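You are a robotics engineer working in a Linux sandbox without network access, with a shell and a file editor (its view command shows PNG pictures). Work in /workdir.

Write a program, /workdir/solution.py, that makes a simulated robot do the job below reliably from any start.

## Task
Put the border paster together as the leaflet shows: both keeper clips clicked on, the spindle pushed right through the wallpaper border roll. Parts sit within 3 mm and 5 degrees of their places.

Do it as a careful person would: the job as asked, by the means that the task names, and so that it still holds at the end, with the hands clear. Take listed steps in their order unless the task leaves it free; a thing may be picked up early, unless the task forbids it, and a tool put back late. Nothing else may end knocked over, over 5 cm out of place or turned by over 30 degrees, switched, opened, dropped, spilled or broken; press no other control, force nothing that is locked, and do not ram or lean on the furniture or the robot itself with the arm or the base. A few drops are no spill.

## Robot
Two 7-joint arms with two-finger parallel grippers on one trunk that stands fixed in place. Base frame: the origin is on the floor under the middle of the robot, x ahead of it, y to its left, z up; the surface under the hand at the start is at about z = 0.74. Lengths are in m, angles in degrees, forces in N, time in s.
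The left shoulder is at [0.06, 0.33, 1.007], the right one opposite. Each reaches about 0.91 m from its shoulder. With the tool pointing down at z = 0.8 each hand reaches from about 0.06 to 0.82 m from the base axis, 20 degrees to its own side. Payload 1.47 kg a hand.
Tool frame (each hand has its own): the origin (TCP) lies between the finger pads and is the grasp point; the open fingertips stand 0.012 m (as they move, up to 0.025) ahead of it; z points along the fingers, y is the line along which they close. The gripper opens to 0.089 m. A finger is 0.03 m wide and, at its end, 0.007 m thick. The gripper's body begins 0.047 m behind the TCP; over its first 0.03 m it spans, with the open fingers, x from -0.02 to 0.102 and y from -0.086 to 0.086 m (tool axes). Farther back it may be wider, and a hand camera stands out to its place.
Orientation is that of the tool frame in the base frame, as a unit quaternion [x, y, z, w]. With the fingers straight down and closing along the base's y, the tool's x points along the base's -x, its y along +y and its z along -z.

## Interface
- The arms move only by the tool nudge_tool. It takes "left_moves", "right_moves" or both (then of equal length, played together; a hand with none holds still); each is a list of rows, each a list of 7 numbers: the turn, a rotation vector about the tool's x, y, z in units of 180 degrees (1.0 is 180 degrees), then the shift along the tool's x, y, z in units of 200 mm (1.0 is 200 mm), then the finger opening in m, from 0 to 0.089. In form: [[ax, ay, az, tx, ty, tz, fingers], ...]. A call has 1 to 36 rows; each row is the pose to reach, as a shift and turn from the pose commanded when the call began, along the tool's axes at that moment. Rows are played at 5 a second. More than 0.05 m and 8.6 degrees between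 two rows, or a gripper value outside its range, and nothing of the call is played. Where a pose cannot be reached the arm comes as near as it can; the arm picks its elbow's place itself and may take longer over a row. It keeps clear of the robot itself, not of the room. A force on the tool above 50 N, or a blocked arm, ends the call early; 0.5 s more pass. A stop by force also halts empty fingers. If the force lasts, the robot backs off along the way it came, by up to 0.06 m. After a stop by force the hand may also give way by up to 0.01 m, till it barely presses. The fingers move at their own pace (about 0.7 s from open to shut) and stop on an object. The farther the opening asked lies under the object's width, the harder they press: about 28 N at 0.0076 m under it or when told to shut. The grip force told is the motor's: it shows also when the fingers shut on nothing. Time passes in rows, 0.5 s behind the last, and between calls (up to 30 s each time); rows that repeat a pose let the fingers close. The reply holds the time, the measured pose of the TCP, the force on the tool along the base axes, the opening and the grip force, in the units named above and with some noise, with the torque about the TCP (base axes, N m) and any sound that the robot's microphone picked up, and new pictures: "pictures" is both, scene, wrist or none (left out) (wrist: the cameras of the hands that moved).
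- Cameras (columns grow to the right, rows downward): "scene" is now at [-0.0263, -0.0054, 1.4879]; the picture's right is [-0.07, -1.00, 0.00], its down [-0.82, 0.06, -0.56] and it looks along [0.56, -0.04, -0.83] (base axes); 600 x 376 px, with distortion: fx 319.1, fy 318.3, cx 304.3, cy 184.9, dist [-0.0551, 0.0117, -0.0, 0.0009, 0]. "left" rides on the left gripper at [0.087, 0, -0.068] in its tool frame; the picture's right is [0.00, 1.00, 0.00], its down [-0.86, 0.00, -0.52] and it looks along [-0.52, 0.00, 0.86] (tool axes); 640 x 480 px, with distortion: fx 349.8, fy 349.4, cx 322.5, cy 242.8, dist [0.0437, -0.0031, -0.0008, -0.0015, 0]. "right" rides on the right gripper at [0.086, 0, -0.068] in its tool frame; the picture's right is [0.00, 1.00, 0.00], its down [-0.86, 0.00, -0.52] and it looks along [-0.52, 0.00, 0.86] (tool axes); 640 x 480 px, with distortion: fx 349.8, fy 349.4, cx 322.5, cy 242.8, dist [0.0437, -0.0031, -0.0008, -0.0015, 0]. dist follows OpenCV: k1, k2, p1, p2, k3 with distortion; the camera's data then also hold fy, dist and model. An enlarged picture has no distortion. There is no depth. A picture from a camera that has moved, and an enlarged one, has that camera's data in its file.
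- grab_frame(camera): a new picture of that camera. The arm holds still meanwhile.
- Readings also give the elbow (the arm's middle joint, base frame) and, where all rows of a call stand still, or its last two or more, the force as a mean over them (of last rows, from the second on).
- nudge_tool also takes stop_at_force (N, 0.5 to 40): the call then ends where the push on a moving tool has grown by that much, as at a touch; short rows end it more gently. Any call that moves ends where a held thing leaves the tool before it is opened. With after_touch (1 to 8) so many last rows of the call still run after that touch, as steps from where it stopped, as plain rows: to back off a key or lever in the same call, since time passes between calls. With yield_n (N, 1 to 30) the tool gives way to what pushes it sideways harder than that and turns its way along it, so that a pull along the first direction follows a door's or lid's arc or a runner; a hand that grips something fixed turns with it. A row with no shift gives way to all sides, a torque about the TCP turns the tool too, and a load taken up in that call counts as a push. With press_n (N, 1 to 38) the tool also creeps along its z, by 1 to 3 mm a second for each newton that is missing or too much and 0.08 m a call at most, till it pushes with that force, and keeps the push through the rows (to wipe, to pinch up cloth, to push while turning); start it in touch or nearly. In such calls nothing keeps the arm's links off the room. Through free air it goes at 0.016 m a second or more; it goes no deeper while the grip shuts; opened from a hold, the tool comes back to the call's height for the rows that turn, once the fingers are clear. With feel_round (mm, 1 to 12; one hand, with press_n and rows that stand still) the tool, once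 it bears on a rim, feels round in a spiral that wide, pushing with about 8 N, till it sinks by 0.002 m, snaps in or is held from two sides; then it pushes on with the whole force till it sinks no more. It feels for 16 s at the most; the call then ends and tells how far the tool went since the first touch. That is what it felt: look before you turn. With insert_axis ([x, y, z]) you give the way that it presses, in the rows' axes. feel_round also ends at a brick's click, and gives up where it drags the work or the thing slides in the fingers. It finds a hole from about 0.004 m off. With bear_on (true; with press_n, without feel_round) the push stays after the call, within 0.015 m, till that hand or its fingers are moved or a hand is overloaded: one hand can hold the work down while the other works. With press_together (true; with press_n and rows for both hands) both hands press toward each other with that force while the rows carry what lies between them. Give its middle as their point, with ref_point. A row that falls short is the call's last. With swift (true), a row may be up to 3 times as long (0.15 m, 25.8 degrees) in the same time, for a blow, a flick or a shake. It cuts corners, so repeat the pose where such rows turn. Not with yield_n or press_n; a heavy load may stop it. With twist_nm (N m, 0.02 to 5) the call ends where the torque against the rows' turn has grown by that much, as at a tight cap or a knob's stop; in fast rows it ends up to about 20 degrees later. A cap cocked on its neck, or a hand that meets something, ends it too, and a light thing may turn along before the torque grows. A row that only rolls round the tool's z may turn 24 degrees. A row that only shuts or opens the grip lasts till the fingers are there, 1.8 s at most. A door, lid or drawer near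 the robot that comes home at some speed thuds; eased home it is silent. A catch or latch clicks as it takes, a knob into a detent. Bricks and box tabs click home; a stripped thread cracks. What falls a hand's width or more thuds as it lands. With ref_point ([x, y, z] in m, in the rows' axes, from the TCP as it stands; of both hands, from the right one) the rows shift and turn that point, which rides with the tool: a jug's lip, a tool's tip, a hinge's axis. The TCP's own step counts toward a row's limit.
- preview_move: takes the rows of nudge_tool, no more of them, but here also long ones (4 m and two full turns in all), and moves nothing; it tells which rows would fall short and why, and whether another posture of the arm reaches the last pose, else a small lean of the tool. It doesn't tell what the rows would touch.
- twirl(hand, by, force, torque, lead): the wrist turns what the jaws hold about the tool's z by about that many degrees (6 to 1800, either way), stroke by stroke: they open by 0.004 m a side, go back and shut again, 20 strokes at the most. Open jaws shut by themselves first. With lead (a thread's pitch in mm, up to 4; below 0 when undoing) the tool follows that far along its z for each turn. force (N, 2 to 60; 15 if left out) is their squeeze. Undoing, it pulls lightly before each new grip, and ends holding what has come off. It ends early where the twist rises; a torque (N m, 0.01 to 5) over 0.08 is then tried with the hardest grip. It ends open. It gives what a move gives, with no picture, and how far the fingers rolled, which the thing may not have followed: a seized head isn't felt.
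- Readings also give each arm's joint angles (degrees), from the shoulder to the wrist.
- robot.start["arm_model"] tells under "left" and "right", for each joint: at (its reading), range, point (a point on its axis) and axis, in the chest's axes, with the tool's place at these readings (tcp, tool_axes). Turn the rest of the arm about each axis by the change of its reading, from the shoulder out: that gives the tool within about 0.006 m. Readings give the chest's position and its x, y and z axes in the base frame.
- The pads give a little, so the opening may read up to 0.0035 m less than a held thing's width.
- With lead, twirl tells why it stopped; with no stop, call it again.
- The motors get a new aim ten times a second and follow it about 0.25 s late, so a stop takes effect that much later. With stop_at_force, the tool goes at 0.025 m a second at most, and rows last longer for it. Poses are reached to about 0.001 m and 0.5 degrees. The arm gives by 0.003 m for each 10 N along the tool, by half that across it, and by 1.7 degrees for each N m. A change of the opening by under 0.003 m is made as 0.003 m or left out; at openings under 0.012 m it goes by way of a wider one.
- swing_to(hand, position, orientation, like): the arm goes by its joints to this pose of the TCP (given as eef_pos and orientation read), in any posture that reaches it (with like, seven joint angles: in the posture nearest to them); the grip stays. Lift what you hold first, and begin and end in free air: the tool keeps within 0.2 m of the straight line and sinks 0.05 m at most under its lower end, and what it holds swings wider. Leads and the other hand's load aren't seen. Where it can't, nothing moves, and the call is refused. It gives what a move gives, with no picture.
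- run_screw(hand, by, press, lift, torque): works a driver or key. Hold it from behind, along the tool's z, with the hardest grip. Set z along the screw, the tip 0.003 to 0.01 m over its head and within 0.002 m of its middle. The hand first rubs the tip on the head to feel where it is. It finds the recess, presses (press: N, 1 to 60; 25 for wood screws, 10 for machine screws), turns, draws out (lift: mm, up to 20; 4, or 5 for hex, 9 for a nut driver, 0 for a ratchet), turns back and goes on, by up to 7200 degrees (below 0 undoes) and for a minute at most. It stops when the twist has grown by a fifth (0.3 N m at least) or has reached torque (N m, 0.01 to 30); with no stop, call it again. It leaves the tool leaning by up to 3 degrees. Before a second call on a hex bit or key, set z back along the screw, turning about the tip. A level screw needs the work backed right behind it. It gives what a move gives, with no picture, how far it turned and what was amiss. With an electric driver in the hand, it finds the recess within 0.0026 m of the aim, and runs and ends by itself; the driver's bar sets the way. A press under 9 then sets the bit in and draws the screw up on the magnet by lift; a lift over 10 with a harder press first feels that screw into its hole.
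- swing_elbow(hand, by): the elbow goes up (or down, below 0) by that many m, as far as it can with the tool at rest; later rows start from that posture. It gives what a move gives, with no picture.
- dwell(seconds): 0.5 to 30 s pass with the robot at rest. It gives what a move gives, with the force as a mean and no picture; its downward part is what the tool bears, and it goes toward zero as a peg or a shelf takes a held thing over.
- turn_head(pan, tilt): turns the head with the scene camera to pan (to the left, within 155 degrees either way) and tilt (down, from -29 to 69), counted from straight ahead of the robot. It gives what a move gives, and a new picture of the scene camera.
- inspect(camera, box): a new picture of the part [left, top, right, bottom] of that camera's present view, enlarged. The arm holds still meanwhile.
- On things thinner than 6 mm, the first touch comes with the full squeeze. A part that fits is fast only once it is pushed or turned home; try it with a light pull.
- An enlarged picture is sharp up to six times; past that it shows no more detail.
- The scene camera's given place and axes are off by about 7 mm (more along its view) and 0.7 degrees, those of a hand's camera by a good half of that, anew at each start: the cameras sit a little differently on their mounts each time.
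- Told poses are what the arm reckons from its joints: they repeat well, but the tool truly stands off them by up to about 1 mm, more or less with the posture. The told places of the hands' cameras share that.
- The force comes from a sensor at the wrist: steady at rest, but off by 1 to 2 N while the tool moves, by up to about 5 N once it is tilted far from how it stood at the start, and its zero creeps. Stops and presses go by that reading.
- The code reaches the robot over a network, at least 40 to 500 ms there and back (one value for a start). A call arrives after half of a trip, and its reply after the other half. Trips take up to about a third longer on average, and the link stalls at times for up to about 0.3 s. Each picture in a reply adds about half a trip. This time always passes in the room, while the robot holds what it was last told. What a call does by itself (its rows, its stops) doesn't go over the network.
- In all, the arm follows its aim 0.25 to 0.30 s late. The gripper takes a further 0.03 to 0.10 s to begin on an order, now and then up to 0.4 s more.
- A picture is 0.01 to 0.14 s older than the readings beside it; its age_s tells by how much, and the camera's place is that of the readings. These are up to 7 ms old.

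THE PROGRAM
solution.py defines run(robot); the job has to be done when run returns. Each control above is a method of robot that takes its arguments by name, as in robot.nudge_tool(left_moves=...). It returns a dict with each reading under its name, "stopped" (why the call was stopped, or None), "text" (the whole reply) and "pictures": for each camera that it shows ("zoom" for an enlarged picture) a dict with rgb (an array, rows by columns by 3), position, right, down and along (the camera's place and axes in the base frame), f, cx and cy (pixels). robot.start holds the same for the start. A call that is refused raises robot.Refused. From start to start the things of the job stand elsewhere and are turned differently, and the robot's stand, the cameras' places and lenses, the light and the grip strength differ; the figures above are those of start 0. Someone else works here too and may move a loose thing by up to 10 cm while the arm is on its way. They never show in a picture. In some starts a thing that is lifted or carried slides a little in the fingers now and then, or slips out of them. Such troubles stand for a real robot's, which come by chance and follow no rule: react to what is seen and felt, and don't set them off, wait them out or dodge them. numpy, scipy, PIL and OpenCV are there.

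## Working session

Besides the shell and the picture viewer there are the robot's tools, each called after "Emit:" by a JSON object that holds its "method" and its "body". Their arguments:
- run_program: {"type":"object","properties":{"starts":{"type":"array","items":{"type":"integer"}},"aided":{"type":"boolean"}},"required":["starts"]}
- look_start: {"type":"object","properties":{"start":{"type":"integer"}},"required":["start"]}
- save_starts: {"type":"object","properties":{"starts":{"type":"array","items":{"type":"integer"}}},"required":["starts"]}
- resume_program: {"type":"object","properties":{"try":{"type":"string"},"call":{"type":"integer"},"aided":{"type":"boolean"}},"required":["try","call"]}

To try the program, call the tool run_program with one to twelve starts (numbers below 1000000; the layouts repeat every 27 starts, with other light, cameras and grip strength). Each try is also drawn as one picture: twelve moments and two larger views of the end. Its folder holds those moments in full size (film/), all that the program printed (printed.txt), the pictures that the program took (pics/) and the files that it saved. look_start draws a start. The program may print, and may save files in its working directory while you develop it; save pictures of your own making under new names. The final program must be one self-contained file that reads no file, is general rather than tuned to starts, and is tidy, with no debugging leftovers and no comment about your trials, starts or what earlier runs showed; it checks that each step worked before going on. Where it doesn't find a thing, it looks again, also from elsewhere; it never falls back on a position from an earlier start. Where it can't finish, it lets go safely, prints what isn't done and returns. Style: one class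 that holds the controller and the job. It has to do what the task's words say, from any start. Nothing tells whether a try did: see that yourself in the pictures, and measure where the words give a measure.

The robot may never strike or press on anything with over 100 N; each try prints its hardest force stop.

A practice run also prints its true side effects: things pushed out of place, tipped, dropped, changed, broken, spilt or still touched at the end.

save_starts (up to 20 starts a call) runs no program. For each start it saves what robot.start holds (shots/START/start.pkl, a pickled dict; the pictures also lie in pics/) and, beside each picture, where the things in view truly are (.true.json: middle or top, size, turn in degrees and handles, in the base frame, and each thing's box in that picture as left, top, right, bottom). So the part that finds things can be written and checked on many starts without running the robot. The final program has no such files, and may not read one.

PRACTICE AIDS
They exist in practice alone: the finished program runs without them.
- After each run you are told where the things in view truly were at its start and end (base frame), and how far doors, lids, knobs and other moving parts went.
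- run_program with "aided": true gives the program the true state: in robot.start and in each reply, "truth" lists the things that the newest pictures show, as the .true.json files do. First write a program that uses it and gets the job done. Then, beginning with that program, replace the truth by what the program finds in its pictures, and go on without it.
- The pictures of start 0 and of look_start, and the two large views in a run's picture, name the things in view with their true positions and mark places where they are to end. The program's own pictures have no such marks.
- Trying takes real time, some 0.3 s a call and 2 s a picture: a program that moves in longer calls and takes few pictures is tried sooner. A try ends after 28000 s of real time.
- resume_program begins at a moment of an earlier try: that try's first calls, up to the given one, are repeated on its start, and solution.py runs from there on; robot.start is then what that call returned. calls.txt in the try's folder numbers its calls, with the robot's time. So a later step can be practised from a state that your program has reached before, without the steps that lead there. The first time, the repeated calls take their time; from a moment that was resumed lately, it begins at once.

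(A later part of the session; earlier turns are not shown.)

```bash
cd /workdir; cat dev/p4_arm.py; cat tmp/parks.py; cat tmp/parks2.py; cat dev/dry.py
```

```text
# ---------------------------------------------------------------- the arm and its gripper

WIDE_OPEN = 0.089
DOWN = turn("y", 180)
CAMERA_MOUNT = shift(0.0865, 0, -0.068) @ turn("y", -31.15) @ turn("z", 90)


def tip_reach(opening):
    """How far the fingertips stand ahead of the tool's origin; they swing on 55 mm links."""
    return np.sqrt(0.055 ** 2 - (opening / 2 - 0.009) ** 2) - 0.0303


def finger_model(opening):
    y, tip = opening / 2 / MM, tip_reach(opening) / MM
    outline = ((13.2, tip - 0.85), (14.6, tip - 2.25), (14.6, tip - 38))
    pad = np.array([(side * x, face, z) for side in (-1, 1) for face in (y, y + 2) for x, z in outline])
    return model(mirrored([pad, box((-14.6, 14.6), (y + 2, y + 7.6), (tip - 39.1, tip)),
                           box((-7.5, 7.5), (y + 7.6, y + 13.3), (tip - 36, tip - 10.4))], 1), step=1.0)


def link_model(opening):
    y, tip = opening / 2 / MM, tip_reach(opening) / MM
    outline = [(y + 2, tip - 37), (y + 18, tip - 37), (y + 44, tip - 64), (y - 2, tip - 64)]
    return model(mirrored([bar((-14, 14), outline)], 1), step=8.0)


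def hand_boxes(wide, narrow):
    """Boxes (low and high corner, one side of y) round a hand that moves between two openings, with room to spare."""
    inner, outer = narrow / 2 / MM, wide / 2 / MM
    back, tip = sorted(tip_reach(np.array([wide, narrow])) / MM)
    return np.array([[(-15.8, inner, back - 40), (15.8, outer + 8.2, tip + 1.5)],
                     [(-9, inner, back - 40), (9, outer + 14.5, tip - 9)],
                     [(-17, inner, back - 52), (17, outer + 23, tip - 36)],
                     [(-17, inner - 1, back - 60), (17, outer + 33, tip - 43)],
                     [(-19, inner - 2, -110), (19, 55 + 0.77 * outer, tip - 53)],
                     [(-23, -1, -84), (27, 52, -44)],
                     [(-62, -1, -330), (50, 60, -78)],
                     [(71, -1, -104), (106, 22, -61)],
                     [(27, -1, -140), (100, 14, -80)]]) * MM


def room_in(boxes, points):
    """The least gap between points and boxes that lie on both sides of y."""
    if not len(points):
        return np.inf
    points = np.c_[points[:, 0], np.abs(points[:, 1]), points[:, 2]].T[:, :, None]
    gaps = [np.maximum(boxes[:, 0, axis] - points[axis], points[axis] - boxes[:, 1, axis]) for axis in range(3)]
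    return np.maximum(np.maximum(gaps[0], gaps[1]), gaps[2]).min()


def lowest(boxes, pose):
    up = pose[2, :3]
    return pose[2, 3] + (np.minimum(boxes[:, 0] * up, boxes[:, 1] * up)[:, [0, 2]].sum(axis=1)
                         - abs(up[1]) * boxes[:, 1, 1]).min()


def make_arm(description, chest):
    tool = shift(*(chest + description["tcp"]))
    tool[:3, :3] = Rotation.from_matrix(np.array(description["tool_axes"]).T).as_matrix()
    return SimpleNamespace(points=chest + description["point"], axes=unit(np.array(description["axis"])), tool=tool,
                           zero=np.array(description["at"]), limits=np.array(description["range"]))


def arm_chain(arm, joints):
    """The tool's pose at these joint angles, and the joints' points and axes."""
    pose, points, axes = np.eye(4), [], []
    for point, axis, change in zip(arm.points, arm.axes, (joints - arm.zero) * DEG):
        points.append(apply(pose, point))
        axes.append(pose[:3, :3] @ axis)
        step = twist(np.r_[axis * change, 0, 0, 0])
        pose = pose @ at(step, point - apply(step, point))
    return pose @ arm.tool, np.array(points), np.array(axes)


def solve_joints(arm, pose, joints, fixed=()):
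    """Joint angles for a tool pose, found from those given; None if there are none."""
    joints = np.array(joints, float)
    free = [index for index in range(7) if index not in fixed]
    for step in range(25):
        reached, points, axes = arm_chain(arm, joints)
        spin = cv2.Rodrigues(pose[:3, :3] @ reached[:3, :3].T)[0][:, 0]
        miss = np.r_[pose[:3, 3] - reached[:3, 3], 0.3 * spin]
        if np.linalg.norm(miss) < 0.5 * MM:
            return np.r_[joints[:6], (joints[6] + 180) % 360 - 180]
        if step == 0:
            joints[6] += spin @ axes[6] / DEG
        else:
            slopes = np.c_[np.cross(axes, reached[:3, 3] - points), 0.3 * axes][free]
            change = np.linalg.solve(slopes @ slopes.T + 1e-4 * np.eye(len(free)), slopes @ miss) / DEG
            joints[free] += change * min(1, 25 / np.abs(change).max())
    return None


def leeway(arm, joints):
    """Degrees left to the nearest joint limit or to a stretched elbow."""
    if joints is None:
        return 0.0
    return min((joints - arm.limits[:, 0]).min(), (arm.limits[:, 1] - joints).min(), joints[3] - 20)


def posture(arm, pose, near=None):
    """Joint angles for a tool pose, or None: those that follow on from near ones, or else with the elbow on top."""
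    wrist = apply(pose, [0, 0, -0.24]) - arm.points[0]
    if not 0.16 < np.linalg.norm(wrist) < 0.735:
        return None
    joints = None if near is None else solve_joints(arm, pose, near)
    if leeway(arm, joints) <= 7:
        joints = solve_joints(arm, pose, [heading(wrist) * arm.axes[0, 2], 15, 0, 100, 0, 70, 0], (2,))
    return joints if leeway(arm, joints) > 7 else None


def between(start, end, step):
    """Poses along the straight way from start to end, at most step apart."""
    spin = untwist(end @ inverse(start))[:3]
    way = end[:3, 3] - start[:3, 3]
    count = int(max(np.linalg.norm(way) / step, np.linalg.norm(spin) / DEG / min(8, step / MM))) + 1
    return [at(twist(np.r_[spin * share, 0, 0, 0]) @ start, start[:3, 3] + way * share)
            for share in np.arange(1, count + 1) / count]


def raised(pose, by):
    return shift(z=by) @ pose


def backed(tool, by):
    """A tool pose drawn back as nearly upward as the faces of its pads allow."""
    return shift(*(by * unit([0, 0, 1] - tool[2, 1] * tool[:3, 1]))) @ tool


def camera_pose(target, bearing, slope, distance):
    """The tool pose whose camera sees the target from this distance, looking along bearing and down by slope."""
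    camera = turn("z", bearing) @ turn("y", slope + 8 - 90 + 31.15) @ DOWN @ CAMERA_MOUNT
    sight = apply(turn("z", bearing) @ turn("y", slope), [distance, 0, 0])
    return at(camera, target - sight) @ inverse(CAMERA_MOUNT)


def gap_between(first, second):
    """The distance between two poses, a degree of turn counting as two millimetres."""
    error = untwist(inverse(first) @ second)
    return np.hypot(np.linalg.norm(error[3:]), np.linalg.norm(error[:3]) / DEG * 2 * MM)


def nearby(tool, cloud):
    """The cloud's points round the hand, in the tool's axes."""
    points = apply(inverse(tool), cloud)
    return points[(np.abs(points[:, 0]) < 0.14) & (np.abs(points[:, 1]) < 0.13) & (points[:, 2] < 0.06)]


def solve_mount(sightings, frame):
    """The camera's mount and the frame's pose, from views with the frame's pose in each and the fingers."""
    def unpack(values):
        return CAMERA_MOUNT @ twist(values[:6]), shift(*values[6:9]) @ turn("z", values[9] / DEG)

    def misses(values):
        mount, pose = unpack(values)
        errors = [untwist(inverse(view.tool) @ pose @ inverse(mount @ seen)) / ([0.08 * DEG] * 3 + [0.4 * MM] * 3)
                  for view, seen in sightings]
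        errors += [untwist(mount @ seen) / ([0.3 * DEG] * 3 + [0.3 * MM] * 3) for seen in fingers]
        return np.concatenate(errors + [values[:6] / ([0.5 * DEG] * 3 + [4 * MM] * 3)])

    fingers = []
    values = np.r_[np.zeros(6), frame[:3, 3], heading(frame[:, 0]) * DEG]
    values = least_squares(misses, values, x_scale=1e-3, loss="soft_l1").x
    for view, _ in sightings:
        camera = unpack(values)[0]
        close = SimpleNamespace(**{**vars(view), "pose": camera, "screens": []})
        fit = fit_edges([close], view.screens[0][0], np.eye(4), [0.1 * DEG] * 3 + [1 * MM] * 3, 1.5 * MM)
        if fit.share > 0.45:
            fingers.append(inverse(camera) @ fit.pose)
    return unpack(least_squares(misses, values, x_scale=1e-3, loss="soft_l1").x)


# ---------------------------------------------------------------- grips

PICK_GAPS = (0.024, 0.013, 0.007)
PUT_GAPS = (0.008, 0.005)
SPINDLE_RUN = 0.192
TUMBLE_DROP = 0.004


def leans(kind, pose):
    """Poses, each with a cost, that are all the same to a thing: a round one may be taken from aside."""
    if not kind.round:
        return [(0.0, pose)]
    level = pose @ turn("x", -np.arctan2(pose[2, 1], pose[2, 2]) / DEG)
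    return [(abs(lean) / 10, level @ turn("x", lean)) for lean in (0, 12, -12, 18, -18, 22, -22)]


def tippings(pose, grip, pinch, table, shoulder):
    """Poses, each with a cost, that a far part is tipped into by a hand that leans toward its shoulder to reach it."""
    tool = pose @ inverse(grip)
    back = (shoulder - tool[:3, 3]) * [1, 1, 0]
    side = tool[:3, 1] * np.sign(tool[:3, 1] @ back)
    edge, axis = shift(*(tool[:2, 3] + side[:2] * pinch.width / 2), table), np.cross([0, 0, 1], side)
    return [(lean / 3, edge @ twist(np.r_[axis * lean * DEG, 0, 0, 0]) @ inverse(edge) @ pose)
            for lean in (12, 18) if np.linalg.norm(back) > 0.68 and side @ unit(back) > 0.6]


def alike(kind, pose):
    """The same, with the thing turned end for end too; the cheapest first."""
    return sorted((choice for twin in kind.twins for choice in leans(kind, pose @ twin)), key=lambda choice: choice[0])


def grips(kind, pose):
    """Ways to hold a thing that lies so, the best first: cost, pinch, and the thing's pose in the tool's axes."""
    found = []
    for pinch in kind.pinches:
        closing, slant = np.eye(3)[pinch.axis], abs(pose[2, pinch.axis])
        if slant > 0.72:
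            continue
        steepest = np.argmax(np.abs(pose[2, :3]) * (1 - closing))
        inward = -np.sign(pose[2, steepest]) * np.eye(3)[steepest]
        across = np.cross(closing, inward)
        slides = kind.slide * np.array([0, 0.5, -0.5, 1, -1, 1.6, -1.6]) if kind.slide else [0]
        shallower = [less for less in (0, 2 * MM, 4 * MM) if not kind.round or pinch.depth - less > 2.4 * MM]
        tilts = (0, 15, -15, 30, -30, 45, -45, 60)
        for side, tilt, less, slide in itertools.product((1, -1), tilts, shallower, slides):
            axes = np.eye(4)
            axes[:3, :3] = np.column_stack([side * across, side * closing, inward])
            corner = 15 * MM * np.sin(tilt * DEG)
            tips = pinch.point + inward * (pinch.depth - less - abs(corner)) + across * (side * corner + slide)
            grip = inverse(at(axes @ turn("y", tilt), tips) @ shift(z=-tip_reach(pinch.width)))
            if room_in(hand_boxes(pinch.width, pinch.width)[5:], apply(grip, kind.shape.skin)) > 0:
                lever = abs(pinch.point @ across + slide) / MM
                cost = pinch.cost + 5 * slant + abs(tilt) / 13 + less / MM / 3 + min(lever / 12, 2.5)
                found.append((cost + 3 * (abs(slide) > kind.slide), pinch, grip))
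    return sorted(found, key=lambda choice: choice[0])


def rough_grips(kind, pose):
    """Grips from above that close along any line, on edges if need be. They serve to fetch a part from a tight spot."""
    found, least = [], min(pinch.width for pinch in kind.pinches)
    for yaw, aside, depth in itertools.product(range(0, 360, 15), (0, 9 * MM, -9 * MM), (4 * MM, 1 * MM)):
        axes = at(turn("z", yaw) @ DOWN, pose[:3, 3]) @ shift(aside, 0, depth)
        x, y, z = apply(inverse(axes) @ pose, kind.shape.skin).T
        ys = y[(np.abs(x) < 16 * MM) & (z < 2 * MM)]
        if len(ys) and np.ptp(ys) < 0.07:
            tool = axes @ shift(0, (ys.min() + ys.max()) / 2, -tip_reach(least))
            cost = 12 + (np.ptp(ys) + abs(aside) - 2 * depth) / (8 * MM)
            found.append((cost, SimpleNamespace(axis=None, width=np.ptp(ys), least=least), inverse(tool) @ pose))
    return sorted(found, key=lambda choice: choice[0])


def meeting_pose(pose, side, height):
    """Where a part that lies on its side is handed over: that side faces the giver, its top the other hand."""
    meeting = shift(0.42, 0, height) @ turn("x", 45 * side)
    return meeting if pose[2, 1] * side > 0 else meeting @ turn("z", 180)


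def drags(pinches):
    """Yields ways to drag the frame, the shortest first: a pinch, and a path in the frame's own axes.

    Held by one wall the frame follows like a trailer. So it is only drawn along
    the line to the hand, and turned about a point beyond its middle.
    """
    def effort(way):
        return way[0].cost + abs(way[1]) + abs(way[2]) / 500 + abs(way[3])

    pulls = np.arange(-3, 4) * 0.04
    choices = itertools.product(pinches, pulls, range(-135, 136, 15), pulls)
    for pinch, before, degrees, after in sorted(choices, key=effort):
        if degrees or (before and not after):
            line = unit(pinch.point * [1, 1, 0])
            pivot, path = shift(*(-0.057 * line)), [np.eye(4)]
            for step, count in ((shift(*(np.sign(before) * 0.02 * line)), abs(before) / 0.02),
                                (pivot @ turn("z", np.sign(degrees) * 7.5) @ inverse(pivot), abs(degrees) / 7.5),
                                (shift(*(np.sign(after) * 0.02 * line)), abs(after) / 0.02)):
                for _ in range(round(count)):
                    path.append(path[-1] @ step)
            yield pinch, path
import pickle,sys,glob,numpy as np
sys.path.insert(0,'/workdir')
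from solution import *
np.set_printoptions(precision=2,suppress=True,linewidth=200)
for d in sorted(glob.glob('shots/*'),key=lambda s:int(s.split('/')[1])):
    st=pickle.load(open(d+'/start.pkl','rb'))
    class R: 
        start=st
        class Refused(Exception):pass
    j=PasterJob(R); out=d
    for hand in HANDS:
        arm=j.arms[hand]; side=np.sign(arm.points[0,1])
        j0=j.joints(hand)
        p=raised(j.aims[hand], max(0,j.table+0.33-j.aims[hand][2,3]))
        jj=solve_joints(arm,p,j0)
        goal=shift(0.36, side * 0.6, j.table + 0.3) @ turn("z", 180 + side * 42) @ DOWN
        j.aims[hand]=p; j.state=dict(j.state); j.state[hand+'_joint angles']=list(jj)
        ok=None
        for n,stops in enumerate(j.routes(hand,goal,None,j.cloud())):
            if all(j.swing_is_clear(hand,a[1],b[1],j.cloud()) for a,b in zip(stops,stops[1:])):
                ok=(n,len(stops));break
        out+=f' | {p[:3,3]} {j0.round().astype(int)} lee {leeway(arm,jj):.0f} {ok}'
    print(out)
import pickle,sys,glob,numpy as np
sys.path.insert(0,'/workdir')
from solution import *
np.set_printoptions(precision=2,suppress=True,linewidth=200)
st=pickle.load(open('shots/249/start.pkl','rb'))
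class R: 
    start=st
    class Refused(Exception):pass
j=PasterJob(R); rng=np.random.default_rng(1)
from collections import Counter
c=Counter()
for it in range(600):
    hand=HANDS[it%2]; arm=j.arms[hand]; side=np.sign(arm.points[0,1])
    p=shift(rng.uniform(.33,.62),side*rng.uniform(-.03,.68),rng.uniform(1.07,1.12))@DOWN
    j3=rng.uniform(-110,110)
    w=apply(p,[0,0,-.24])-arm.points[0]
    jj=None
    for j2 in (-30,30,0):
        q=solve_joints(arm,p,[heading(w)*arm.axes[0,2]-j3,j2,j3,110,0,80,0],(2,))
        if leeway(arm,q)>5 and arm_chain(arm,q)[1][3][2]>1.12: jj=q;break
    if jj is None: continue
    goal=shift(0.36, side * 0.6, j.table + 0.3) @ turn("z", 180 + side * 42) @ DOWN
    j.aims[hand]=p; j.state=dict(j.state); j.state[hand+'_joint angles']=list(jj)
    ok=None
    for n,stops in enumerate(j.routes(hand,goal,None,j.cloud())):
        if all(j.swing_is_clear(hand,a[1],b[1],j.cloud()) for a,b in zip(stops,stops[1:])):
            ok=len(stops);break
    c[ok]+=1
    if ok is None: print(hand,p[:3,3],jj)
print(c)
exec(open('/workdir/dev/off.py').read())
def angle(first, second): return np.arccos(np.clip(unit(first) @ unit(second), -1, 1)) / DEG
class Dry(PasterJob):
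    def search(s,name):
        if name in s.things: s.things[name].lost=False
        return name in s.things
    def _x(s,name):
        if name in s.things: s.things[name].lost=False
    def fit_part(s,t,place):
        p=s.plan_fitting(t,place); s.set_place(t,p.place); s.active=p.hand
        if p.cost>3.5 or t.name in ("spindle","trough"): s.out.append(f"{t.name}:{p.hand[0]}{p.cost:.1f}/{angle(p.pick.tool[:3,2],np.array([0,0,-1.])):.0f}")
    def check_fitted(s,t): pass
    def set_aside(s,t,pose): s.out.append(f"ASIDE({t.name} {((pose-t.pose)[:3,3]*1000).round().astype(int).tolist()})"); t.pose=pose
    def drag_frame(s,steps):
        pinch,path=s.choose_drag(steps); new=s.frame.pose@path[-1]
        s.out.append(f"DRAG({steps[0][0].name} {((new-s.frame.pose)[:2,3]*1000).round().astype(int).tolist()} {heading(path[-1][:,0]):.0f})"); s.move_frame_to(new)
def dry(n):
    job=offline(n); job.__class__=Dry; job.out=[]; t0=time.time()
    if 'leaflet' not in job.things:
        job.out.append('noleaflet')
    job.worktop=ConvexHull(np.vstack([apply(t.pose,t.kind.shape.corners)[:,:2] for t in job.things.values()])).equations
    miss=[k for k in job.unfound() if k not in('pot','leaflet')]
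    steps=[(job.kinds[k],p) for k,p in make_steps()]; tries=0; yaw=heading(job.frame.pose[:,0])
    while steps:
        try:
            tries+=1
            if tries>6: raise RuntimeError('loops')
            if job.advance(steps): steps,tries=steps[1:],0
        except RuntimeError as e:
            job.out.append(f'FAIL[{e}]'); k,p=steps[0]; steps,tries=steps[1:],0
            for t in job.loose():
                if t.kind is k: job.set_place(t,p); break
    print(n,f'yaw{yaw:.0f}',miss or '',*job.out,f'{time.time()-t0:.0f}s',flush=True)
for a in sys.argv[1:]: dry(int(a))
```

```bash
cd /workdir; sed -n 256,700p dev/p6_job.py
```

```text
    def others(self, name):
        """The things whose whereabouts are known, but for this one and what is fitted to it."""
        return [thing for key, thing in self.things.items() if key != name and not thing.lost
                and (thing.place is None or not (self.frame.lost or name == "frame"))]

    def loose(self):
        return [thing for name, thing in self.things.items()
                if thing.place is None and not (self.held and self.held.name == name)]

    def fitted(self):
        return [thing for thing in self.things.values() if thing.place is not None]

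    def unfound(self):
        return [name for name in self.roster if name not in self.things or self.things[name].lost]

    def move_frame_to(self, pose):
        self.frame.pose = pose
        for thing in self.fitted():
            thing.pose = pose @ thing.place

    def set_place(self, thing, place):
        """Notes that a part is fitted at a place in the frame, or with None that it is not."""
        thing.place, thing.lost, thing.was_fitted = place, False, True
        self.frame.kind.shape.riders = [(part.kind.shape, part.place) for part in self.fitted()]
        self.move_frame_to(self.frame.pose)

    def lose(self, thing):
        """Notes that a thing is to be searched for afresh, and that it may lie any way from now on."""
        thing.lost, thing.mishaps = True, thing.mishaps + (thing is not self.frame)

    def remeasure(self, view, thing):
        """Fits a loose thing anew. Returns whether the picture shows it where it was."""
        others = self.others(thing.name)
        fit = settle([view], thing.kind, thing.pose, self.table, others, (4 if thing.view.doubt == SHARP else 10) * MM)
        mark_unexplained([view], others)
        if merit([view], thing.kind, fit) < 0:
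            return False
        foot = apply(fit.pose, thing.kind.shape.corners)[:, 2].min() - self.table
        is_flat = not thing.kind.round and abs(foot) < 3 * MM and np.abs(fit.pose[2, :3]).max() > 0.998
        if view.doubt == thing.view.doubt == SHARP and not is_flat:
            both = settle([view, thing.view], thing.kind, fit.pose, self.table, others, 3 * MM)
            fit = both if both.share > 0.85 * fit.share else fit
        thing.pose, thing.view, thing.lost = fit.pose, view, False
        if thing.name == "frame":
            self.move_frame_to(fit.pose)
        return True

    def note(self, name, pose, view):
        new = SimpleNamespace(name=name, kind=self.roster[name], place=None, was_fitted=False, mishaps=0)
        thing = self.things.setdefault(name, new)
        thing.pose, thing.view, thing.lost = pose, view, False
        if name == "frame":
            self.move_frame_to(pose)

    def discover(self, views, names, earlier=()):
        """Searches pictures for things. The best finds come first, as they may explain what others seemed to be."""
        fallen = [thing.name for thing in self.loose() if thing.mishaps and not thing.kind.round]
        while True:
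            names = [name for name in names if name in self.unfound() and name not in ("leaflet", *fallen)]
            known, finds, taken = self.others(None), [], []
            mark_unexplained([*views, *earlier], known)
            for name, view in itertools.product({self.roster[name].name: name for name in names[::-1]}.values(), views):
                kind = self.roster[name]
                fit = find(view, [*views, *earlier], kind, self.table, known)
                if fit:
                    doubts = sum(sort is kind and np.linalg.norm((pose - fit.pose)[:3, 3]) < 0.03
                                 for sort, pose in self.refuted)
                    finds.append((fit.merit - 0.15 * doubts, name, fit))
            for _, name, fit in sorted(finds, key=lambda found: -found[0]):
                radius = self.roster[name].shape.radius
                if all(name != other and np.linalg.norm((fit.pose - pose)[:3, 3]) > max(radius, size)
                       for other, pose, size in taken):
                    self.note(name, fit.pose, fit.view)
                taken.append((name, fit.pose, radius))
            if not finds:
                return

    def note_leaflet(self, views, margin):
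        mark_unexplained(views, [self.frame])
        pose = find_leaflet(views, self.frame.pose)
        if pose is not None:
            self.note("leaflet", pose @ shift(y=-margin), views[0])

    def take_stock(self, views):
        """Finds all things in a set of pictures, the large ones first."""
        self.note_leaflet(views, 0)
        self.discover(views, ["rest"])
        self.discover(views, self.roster)

    def observe(self, view, wanted=None, earlier=()):
        """Brings the loose things in a picture up to date, and looks in it for those that are missing."""
        for thing in [thing for thing in self.loose() if not (thing.lost and thing.mishaps)]:
            shown = share_shown(view, thing.kind.shape, thing.pose, self.others(thing.name))
            if (shown > 0.5 or thing.name == wanted) and thing.name != "leaflet" and not self.remeasure(view, thing):
                if not thing.lost and (shown > 0.8 or thing.name == wanted):
                    thing.lost = True
                    self.refuted.append((thing.kind, thing.pose))
        self.discover([view], self.roster, earlier)

    def search(self, name):
        """Looks for a thing where it was last seen, then all over the table. Returns whether it is found."""
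        middle = self.frame.pose[:2, 3] if "frame" in self.things else np.array([0.5, 0.0])
        spots = [middle + aside for aside in itertools.product((-0.14, 0.1), (-0.48, -0.24, 0, 0.2, 0.4))]
        looks = [(spot, *side) for side in ((180, 75), (80, 60), (-80, 60)) for spot in spots]
        if name in self.things:
            start = self.things[name].pose[:2, 3]
            near = sorted(spots, key=lambda spot: np.linalg.norm(spot - start))[:4]
            looks = ([(start, 180, 80), (start, 90, 60), (start, -90, 60), (start, 180, 55)]
                     + [(spot, 135, 70) for spot in near] + looks)
        views = []
        for spot, bearing, slope in looks:
            view = name in self.unfound() and self.look_at([*spot, self.table], bearing, slope, 0.32)
            if view:
                self.observe(view, name, views[-4:])
                views = views[-7:] + [view]
                if len(views) > 2 and name != "frame" and name in self.unfound():
                    mark_unexplained(views, self.others(name))
                    fit = find_tumbled(views, self.roster[name], self.table, self.others(name))
                    if fit:
                        self.note(name, self.same_way_up(name, fit.pose), fit.view)
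        return name not in self.unfound()

    def same_way_up(self, name, pose):
        """A clip looks alike on both faces, so it is taken to lie as nearly as it did before."""
        before = self.things[name].pose if name in self.things else np.eye(4)
        return pose @ FACES[3] if self.roster[name].name == "clip" and pose[:3, 2] @ before[:3, 2] < 0 else pose

    def find_frame(self):
        """Finds the frame and the leaflet behind it with the head camera, the arms out of its way."""
        for hand in HANDS:
            self.glide(hand, raised(self.aims[hand], max(0, self.table + 0.33 - self.aims[hand][2, 3])))
            self.park(hand)
        (pan, tilt), views = self.state["head pan, tilt"], []
        for more_pan, more_tilt in ((0, 0), (0, -12), (25, -5), (-25, -5)):
            if "frame" not in self.things:
                picture = self.robot.turn_head(pan=pan + more_pan, tilt=tilt + more_tilt)["pictures"]["scene"]
                views.append(make_view(picture, told_pose(picture), ROUGH, self.tints["scene"]))
                self.discover(views[-1:], ["frame"])
        if not self.search("frame"):
            raise RuntimeError("the frame is nowhere to be seen")
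        for view in views[::-1]:
            if "leaflet" not in self.things:
                self.note_leaflet([view], 0.02)

    def calibrate(self, hand):
        """Finds how a camera sits on its hand, from views of the frame and of the fingers."""
        sightings = []
        for bearing, slope in ((-100, 55), (100, 55), (180, 85), (50, 70), (-50, 70), (180, 55)):
            middle = self.frame.pose[:3, 3] + [0, 0, 0.04]
            view = len(sightings) < 4 and self.look_at(middle, bearing, slope, 0.27, [hand])
            if view:
                self.observe_frame(view)
                fit = fit_edges([view], self.frame.kind.shape, self.frame.pose, [0.7 * DEG] * 3 + [8 * MM] * 3, 6 * MM)
                if fit.share > 0.5:
                    sightings.append((view, inverse(view.pose) @ fit.pose))
        if len(sightings) < 3:
            raise RuntimeError("the frame is not where it was seen")
        self.mounts[hand], pose = solve_mount(sightings, self.frame.pose)
        self.table = pose[2, 3]
        self.move_frame_to(pose)

    def observe_frame(self, view):
        self.frame.lost = not self.remeasure(view, self.frame)
        self.discover([view], ["frame"])

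    def survey(self):
        """Looks over the table from above and notes where things may be set down."""
        spots = ((0.06, 0.32), (-0.16, 0.3), (-0.16, 0.04), (0.07, 0), (0.07, -0.26), (-0.16, -0.19), (-0.1, -0.42))
        views = [self.look_at(self.frame.pose[:3, 3] + [ahead, aside, 0], 180, 80, 0.38) for ahead, aside in spots]
        # What the cameras saw before they were calibrated is found anew.
        self.things = {name: thing for name, thing in self.things.items() if name in ("frame", "leaflet")}
        self.take_stock([view for view in views if view is not None])
        corners = [apply(thing.pose, thing.kind.shape.corners)[:, :2]
                   for thing in self.things.values() if thing.name != "pot"]
        self.worktop = ConvexHull(np.vstack(corners)).equations

    # ------------------------------------------------------------ planning

    def stance(self, hand, tools, pinch, gaps, cloud):
        """Cost, finger gap and joint angles for working at the first of these tool poses, or None."""
        if any(other == hand and gap_between(pose, at(tools[0], pose[:3, 3])) < 0.01
               and np.linalg.norm((pose - tools[0])[:2, 3]) < 0.02 for other, pose in self.barred):
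            return None
        joints = None
        for rank, gap in enumerate(gaps):
            boxes, room = hand_boxes(min(pinch.width + gap, WIDE_OPEN), pinch.width), np.inf
            # At the narrowest gap the lower finger of a leaning hand may touch the table; it rises as it closes.
            sunk = max(0, self.table - lowest(boxes, tools[0]))
            if sunk > 12 * MM * min(abs(tools[0][2, 1]), 0.36) * (gap == gaps[-1]):
                continue
            if joints is None:
                joints = posture(self.arms[hand], tools[0])
                if joints is None or leeway(self.arms[hand], solve_joints(self.arms[hand], tools[-1], joints)) < 7:
                    return None
            for tool in tools:
                room = min(room, room_in(boxes, nearby(tool, cloud)))
                if room < 0:
                    break
            if room >= 0:
                cost = rank + sunk / MM + max(0, 3 - room / MM) / 3 + max(0, 25 - leeway(self.arms[hand], joints)) / 15
                return SimpleNamespace(cost=cost, gap=gap, sunk=sunk, joints=joints, tool=tools[0])
        return None

    def best_stance(self, hand, poses, way, grip, pinch, gaps, cloud):
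        """The cheapest stance for a grip among a thing's (cost, pose) choices; way makes the poses the tool passes."""
        best = None
        for cost, pose in poses:
            if best is None or cost < best.cost:
                found = self.stance(hand, way(pose @ inverse(grip)), pinch, gaps, cloud)
                if found and (best is None or found.cost + cost < best.cost):
                    best, found.pose, found.cost = found, pose, found.cost + cost
        return best

    def way_up(self, tool):
        tools = [backed(tool, by) for by in (0, 0.02, 0.045, 0.07)]
        top = raised(tools[-1], max(0, self.table + 0.085 - tool[2, 3]))
        return tools + [raised(tool, 0.03)] * bool(abs(tool[2, 1]) > 0.1) + [top]

    def way_out(self, tool):
        out = [shift(*(by * self.frame.pose[:3, 0])) @ tool for by in np.linspace(0, SPINDLE_RUN, 8)]
        return out + self.way_up(out[-1])[1:]

    def is_covered(self, thing, but=()):
        """Whether another loose part lies over the thing."""
        points = apply(thing.pose, thing.kind.shape.skin[::3])
        return any(hidden(thing.pose[:3, 3] + [0, 0, 10], points, other.kind.shape, other.pose, 1.5 * MM).any()
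                   for other in self.loose() if other.kind.pinches and other.name not in ("frame", thing.name, *but)
                   and other.pose[2, 3] > thing.pose[2, 3] + 5 * MM)

    def picks(self, thing, goals=(), but=(), is_fetch=False):
        """Yields the ways to pick a thing up, the plainest grips first. They keep off the table at a goal.

        A thing that is only fetched, to be gripped anew, may be taken by a less sure grip too.
        """
        if self.is_covered(thing, but):
            return
        cloud, starts = self.cloud([thing.name, *but]), leans(thing.kind, thing.pose)
        cloud = cloud[np.linalg.norm(cloud[:, :2] - thing.pose[:2, 3], axis=1) < 0.35]
        choices, may_be_rough = grips(thing.kind, starts[0][1]), is_fetch and not thing.kind.round
        if may_be_rough and thing.mishaps:
            choices += rough_grips(thing.kind, thing.pose)
        for cost, pinch, grip in choices:
            boxes = hand_boxes(pinch.width + PUT_GAPS[-1], pinch.width)
            if not goals or any(lowest(boxes, goal @ inverse(grip)) > self.table for _, goal in goals):
                for hand, arm in self.arms.items():
                    tipped = tippings(thing.pose, grip, pinch, self.table, arm.points[0]) if may_be_rough else []
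                    pick = self.best_stance(hand, starts + tipped, self.way_up, grip, pinch, PICK_GAPS, cloud)
                    if pick and (is_fetch or not pick.sunk):
                        yield SimpleNamespace(cost=cost, hand=hand, name=thing.name, pinch=pinch, grip=grip, pick=pick)

    def plan(self, thing, goals, way, picks=None):
        """The best hand and grip to take a thing to one of the goals, (cost, pose) each; or None."""
        cloud, best = self.cloud([thing.name]), None
        for pick in (self.picks(thing, goals) if picks is None else picks) if goals else ():
            plan = SimpleNamespace(**vars(pick))
            if best and plan.cost > best.cost:
                break
            plan.cost += plan.pick.cost + 0.4 * (plan.hand != self.active)
            if best is None or plan.cost < best.cost:
                plan.put = self.best_stance(plan.hand, goals, way, plan.grip, plan.pinch, PUT_GAPS, cloud)
                if plan.put and (best is None or plan.cost + plan.put.cost < best.cost):
                    best, plan.cost = plan, plan.cost + plan.put.cost
        return best

    def goals_in_frame(self, kind, place):
        """The poses in which a part is at its place, and the way that it comes there."""
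        pose = self.frame.pose @ place
        goals = alike(kind, pose)
        if kind.name != "spindle":
            return goals, self.way_up
        cloud = self.cloud([name for name, thing in self.things.items()
                            if thing.place is not None or name in ("frame", "spindle", "roll")])
        lane = np.array([[(0, -1, -15), (101 + SPINDLE_RUN / MM + 8, 17, 200)]]) * MM
        return goals if room_in(lane, apply(inverse(pose), cloud)) > 0 else [], self.way_out

    def plan_fitting(self, thing, place):
        plan = self.plan(thing, *self.goals_in_frame(thing.kind, place))
        if plan:
            plan.place = inverse(self.frame.pose) @ plan.put.pose
        return plan

    def has_access(self, kind, place):
        """Whether a hand could bring such a part to its place, with the frame where it stands."""
        goals, way = self.goals_in_frame(kind, place)
        cloud = self.cloud([thing.name for thing in self.loose() if thing.kind is kind])
        return bool(goals) and any(self.best_stance(hand, goals, way, grip, pinch, PUT_GAPS, cloud)
                                   for cost, pinch, grip in grips(kind, goals[0][1]) if cost < 5 for hand in HANDS)

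    def is_in_frame(self, thing):
        spot = apply(inverse(self.frame.pose), thing.pose[:3, 3])[:2]
        return bool(np.all(np.abs(spot) < self.frame.kind.shape.bounds[0, 1, :2]))

    def on_worktop(self, points):
        return (points[:, :2] @ self.worktop[:, :2].T + self.worktop[:, 2]).max() < 0

    def free_poses(self, thing, lie):
        """Poses to set a thing down in, the handiest first: in the rest's notches, then on open spots of the table."""
        shape, poses = thing.kind.shape, []
        if REST_AXLE_Z * MM in thing.kind.axle_heights and "rest" in self.things:
            cloud = cKDTree(self.cloud([thing.name, "rest"]))
            for y, yaw in itertools.product(REST_NOTCHES, (0, 180)):
                pose = self.things["rest"].pose @ shift(0, y * MM, REST_AXLE_Z * MM) @ turn("z", yaw)
                pose = pose @ shift(x=8 * MM * (thing.name == "spindle"))
                if cloud.query(apply(pose, shape.skin[::5]))[0].min() > 6 * MM:
                    poses.append(pose)
        cloud, spots = cKDTree(self.cloud([thing.name])[:, :2]), []
        xs, ys = np.arange(-0.24, 0.2, 0.03), np.arange(-0.48, 0.49, 0.03)
        for x, y, yaw in itertools.product(xs, ys, range(0, 360, 90)):
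            pose = shift(x, y) @ shift(*self.frame.pose[:2, 3]) @ turn("z", heading(self.frame.pose[:, 0]) + yaw) @ lie
            if self.on_worktop(apply(pose, shape.bounds[0] + np.sign(shape.bounds[0]) * 0.015)):
                room = cloud.query(apply(pose, shape.skin[::len(shape.skin) // 30])[:, :2])[0].min()
                reach = min(abs(np.linalg.norm((pose[:3, 3] - arm.points[0])[:2]) - 0.45) for arm in self.arms.values())
                if room > 0.025:
                    distance = np.linalg.norm((pose - thing.pose)[:2, 3])
                    spots.append((max(0, 0.085 - room) * 5 + reach + distance / 2, pose))
        for _, pose in sorted(spots, key=lambda spot: spot[0]):
            if len(poses) < 24 and all(gap_between(pose, other) > 0.08 for other in poses):
                poses.append(pose)
        return poses

    def helpful_pose(self, thing, lie, helps):
        """A pose to set a thing down in, such that helps() holds afterwards; or None."""
        start, poses = thing.pose, self.free_poses(thing, lie)
        if not poses:
            return None
        picks = list(itertools.islice(self.picks(thing, alike(thing.kind, poses[0]), is_fetch=True), 400))
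        for pose in poses:
            if self.plan(thing, alike(thing.kind, pose), self.way_up, picks):
                thing.pose = pose
                is_helpful = helps()
                thing.pose = start
                if is_helpful:
                    return pose
        return None

    # ------------------------------------------------------------ handling

    def take(self, name, planner):
        """Grips a thing by the plan that the planner makes from a close look. Returns that plan."""
        plan, hand = planner(self.things[name]), None
        for looks in range(4):
            if plan is None:
                raise RuntimeError(f"found no way to take the {name}")
            if plan.hand == hand and gap_between(backed(plan.pick.tool, 0.07), self.aims[hand]) < 0.03:
                break
            hand = plan.hand
            self.travel(hand, backed(plan.pick.tool, 0.07), plan.pick.joints)
            self.set_opening(hand, plan.pinch.width + plan.pick.gap)
            if looks < 3:
                self.observe(self.look(hand), name)
                if self.things[name].lost:
                    raise RuntimeError(f"the {name} is not where it was seen")
                plan = planner(self.things[name])
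        self.openings[hand] = min(plan.pinch.width + plan.pick.gap, WIDE_OPEN)
        self.glide(hand, backed(plan.pick.tool, 0.055))
        if self.feel_to(hand, plan.pick.tool) < 4 * MM:
            if self.close_on(hand, plan.pinch):
                grip = inverse(self.tool(hand)) @ plan.pick.pose
                plan.grip = at(plan.grip, [grip[0, 3], plan.grip[1, 3], grip[2, 3]])
                self.held = plan
                return plan
            self.set_opening(hand, plan.pinch.width + plan.pick.gap)
        self.glide(hand, backed(plan.pick.tool, 0.07))
        self.lose(self.things[name])
        raise RuntimeError(f"the fingers missed the {name}")

    def lift(self):
        """Lifts the held part clear. One that is gripped amiss or is caught is let go."""
        held, thing, planned = self.held, self.things[self.held.name], self.held.grip
        self.measure_held()
        offset, held.grip = np.linalg.norm((held.grip @ inverse(planned))[:3, 3]), planned
        if (held.is_astray or offset > 6 * MM) and held.pinch.axis is not None and thing.mishaps < 2:
            self.let_go(held.pick.gap)
            self.lose(thing)
            raise RuntimeError(f"the {held.name} was gripped amiss")
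        if self.feel_to(held.hand, raised(self.aims[held.hand], 0.03), step=5 * MM, force=10) > 8 * MM:
            self.barred.append((held.hand, held.pick.tool))
            self.feel_to(held.hand, held.pick.tool)
            self.let_go(held.pick.gap)
            raise RuntimeError(f"the {held.name} is caught")

    def let_go(self, gap):
        held, self.held = self.held, None
        self.things[held.name].pose = self.tool(held.hand) @ held.grip
        self.set_opening(held.hand, held.pinch.width + gap)
        self.glide(held.hand, backed(self.aims[held.hand], 0.02), 0.01)
        self.glide(held.hand, backed(self.aims[held.hand], 0.04))

    def measure_held(self):
        """Measures how the part lies in the fingers. Returns the picture."""
        held, thing = self.held, self.things[self.held.name]
        view = self.look(held.hand)
        fit = fit_held(view, thing.kind, held.grip, self.others(held.name))
        grip, held.is_astray = inverse(view.tool) @ fit.pose, fit.share < 0.5 and fit.count > 60
        # Little of the spindle shows, so the grip as it was taken holds unless it has plainly slid.
        knob = shift(*held.pinch.point)
        if held.name != "spindle" or gap_between(grip @ knob, held.grip @ knob) > 4.5 * MM:
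            thing.pose, held.grip = view.tool @ grip, grip
        return view

    def measure_frame(self, view):
        """Measures the frame in the picture that shows the part too, so that the camera's errors cancel."""
        fit = settle([view], self.frame.kind, self.frame.pose, self.table, self.others("frame"))
        if fit.share > 0.4 and fit.count > 150:
            self.move_frame_to(fit.pose)
        elif fit.count > 300:
            self.frame.lost = True
            raise RuntimeError("the frame is not where it was seen")

    def set_down(self, pose, joints):
        """Sets the held thing down softly at a pose on the table or the rest."""
        held = self.held
        self.travel(held.hand, raised(pose, 0.055) @ inverse(held.grip), joints)
        self.measure_held()
        short = self.feel_to(held.hand, *(raised(pose, up) @ inverse(held.grip) for up in (0.04, -0.002)), force=4)
        self.let_go(PUT_GAPS[0])
        if short > 8 * MM or held.is_astray or held.pinch.axis is None:
            self.lose(self.things[held.name])

    def set_aside(self, thing, pose):
        def planner(part):
            goals = alike(part.kind, pose)
            return self.plan(part, goals, self.way_up, self.picks(part, goals, is_fetch=True))

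        plan = self.take(thing.name, planner)
        self.lift()
        self.set_down(plan.put.pose, plan.put.joints)
        self.observe(self.look(plan.hand), thing.name)

    def held_at(self, place, up=0.0, out=0.0):
        """The tool pose that holds the part at its place in the frame, or off it."""
        return self.frame.pose @ shift(x=out, z=up) @ place @ inverse(self.held.grip)

    def is_at(self, kind, pose, place, distance, degrees):
        error = untwist(inverse(self.frame.pose @ place) @ pose)
        return np.linalg.norm(error[3:]) < distance and np.linalg.norm(error[int(kind.round):3]) < degrees * DEG

    def hover(self, plan, out=0.0):
        """Carries the part high over the frame and measures both there. Returns its height over its place."""
        thing = self.things[plan.name]
        high = max(thing.kind.lead + 0.012, 0.115 - apply(plan.place, thing.kind.shape.corners)[:, 2].min())
        self.travel(plan.hand, self.held_at(plan.place, high, out), plan.put.joints)
        self.measure_frame(self.measure_held())
        self.unloaded = self.force(plan.hand)
```

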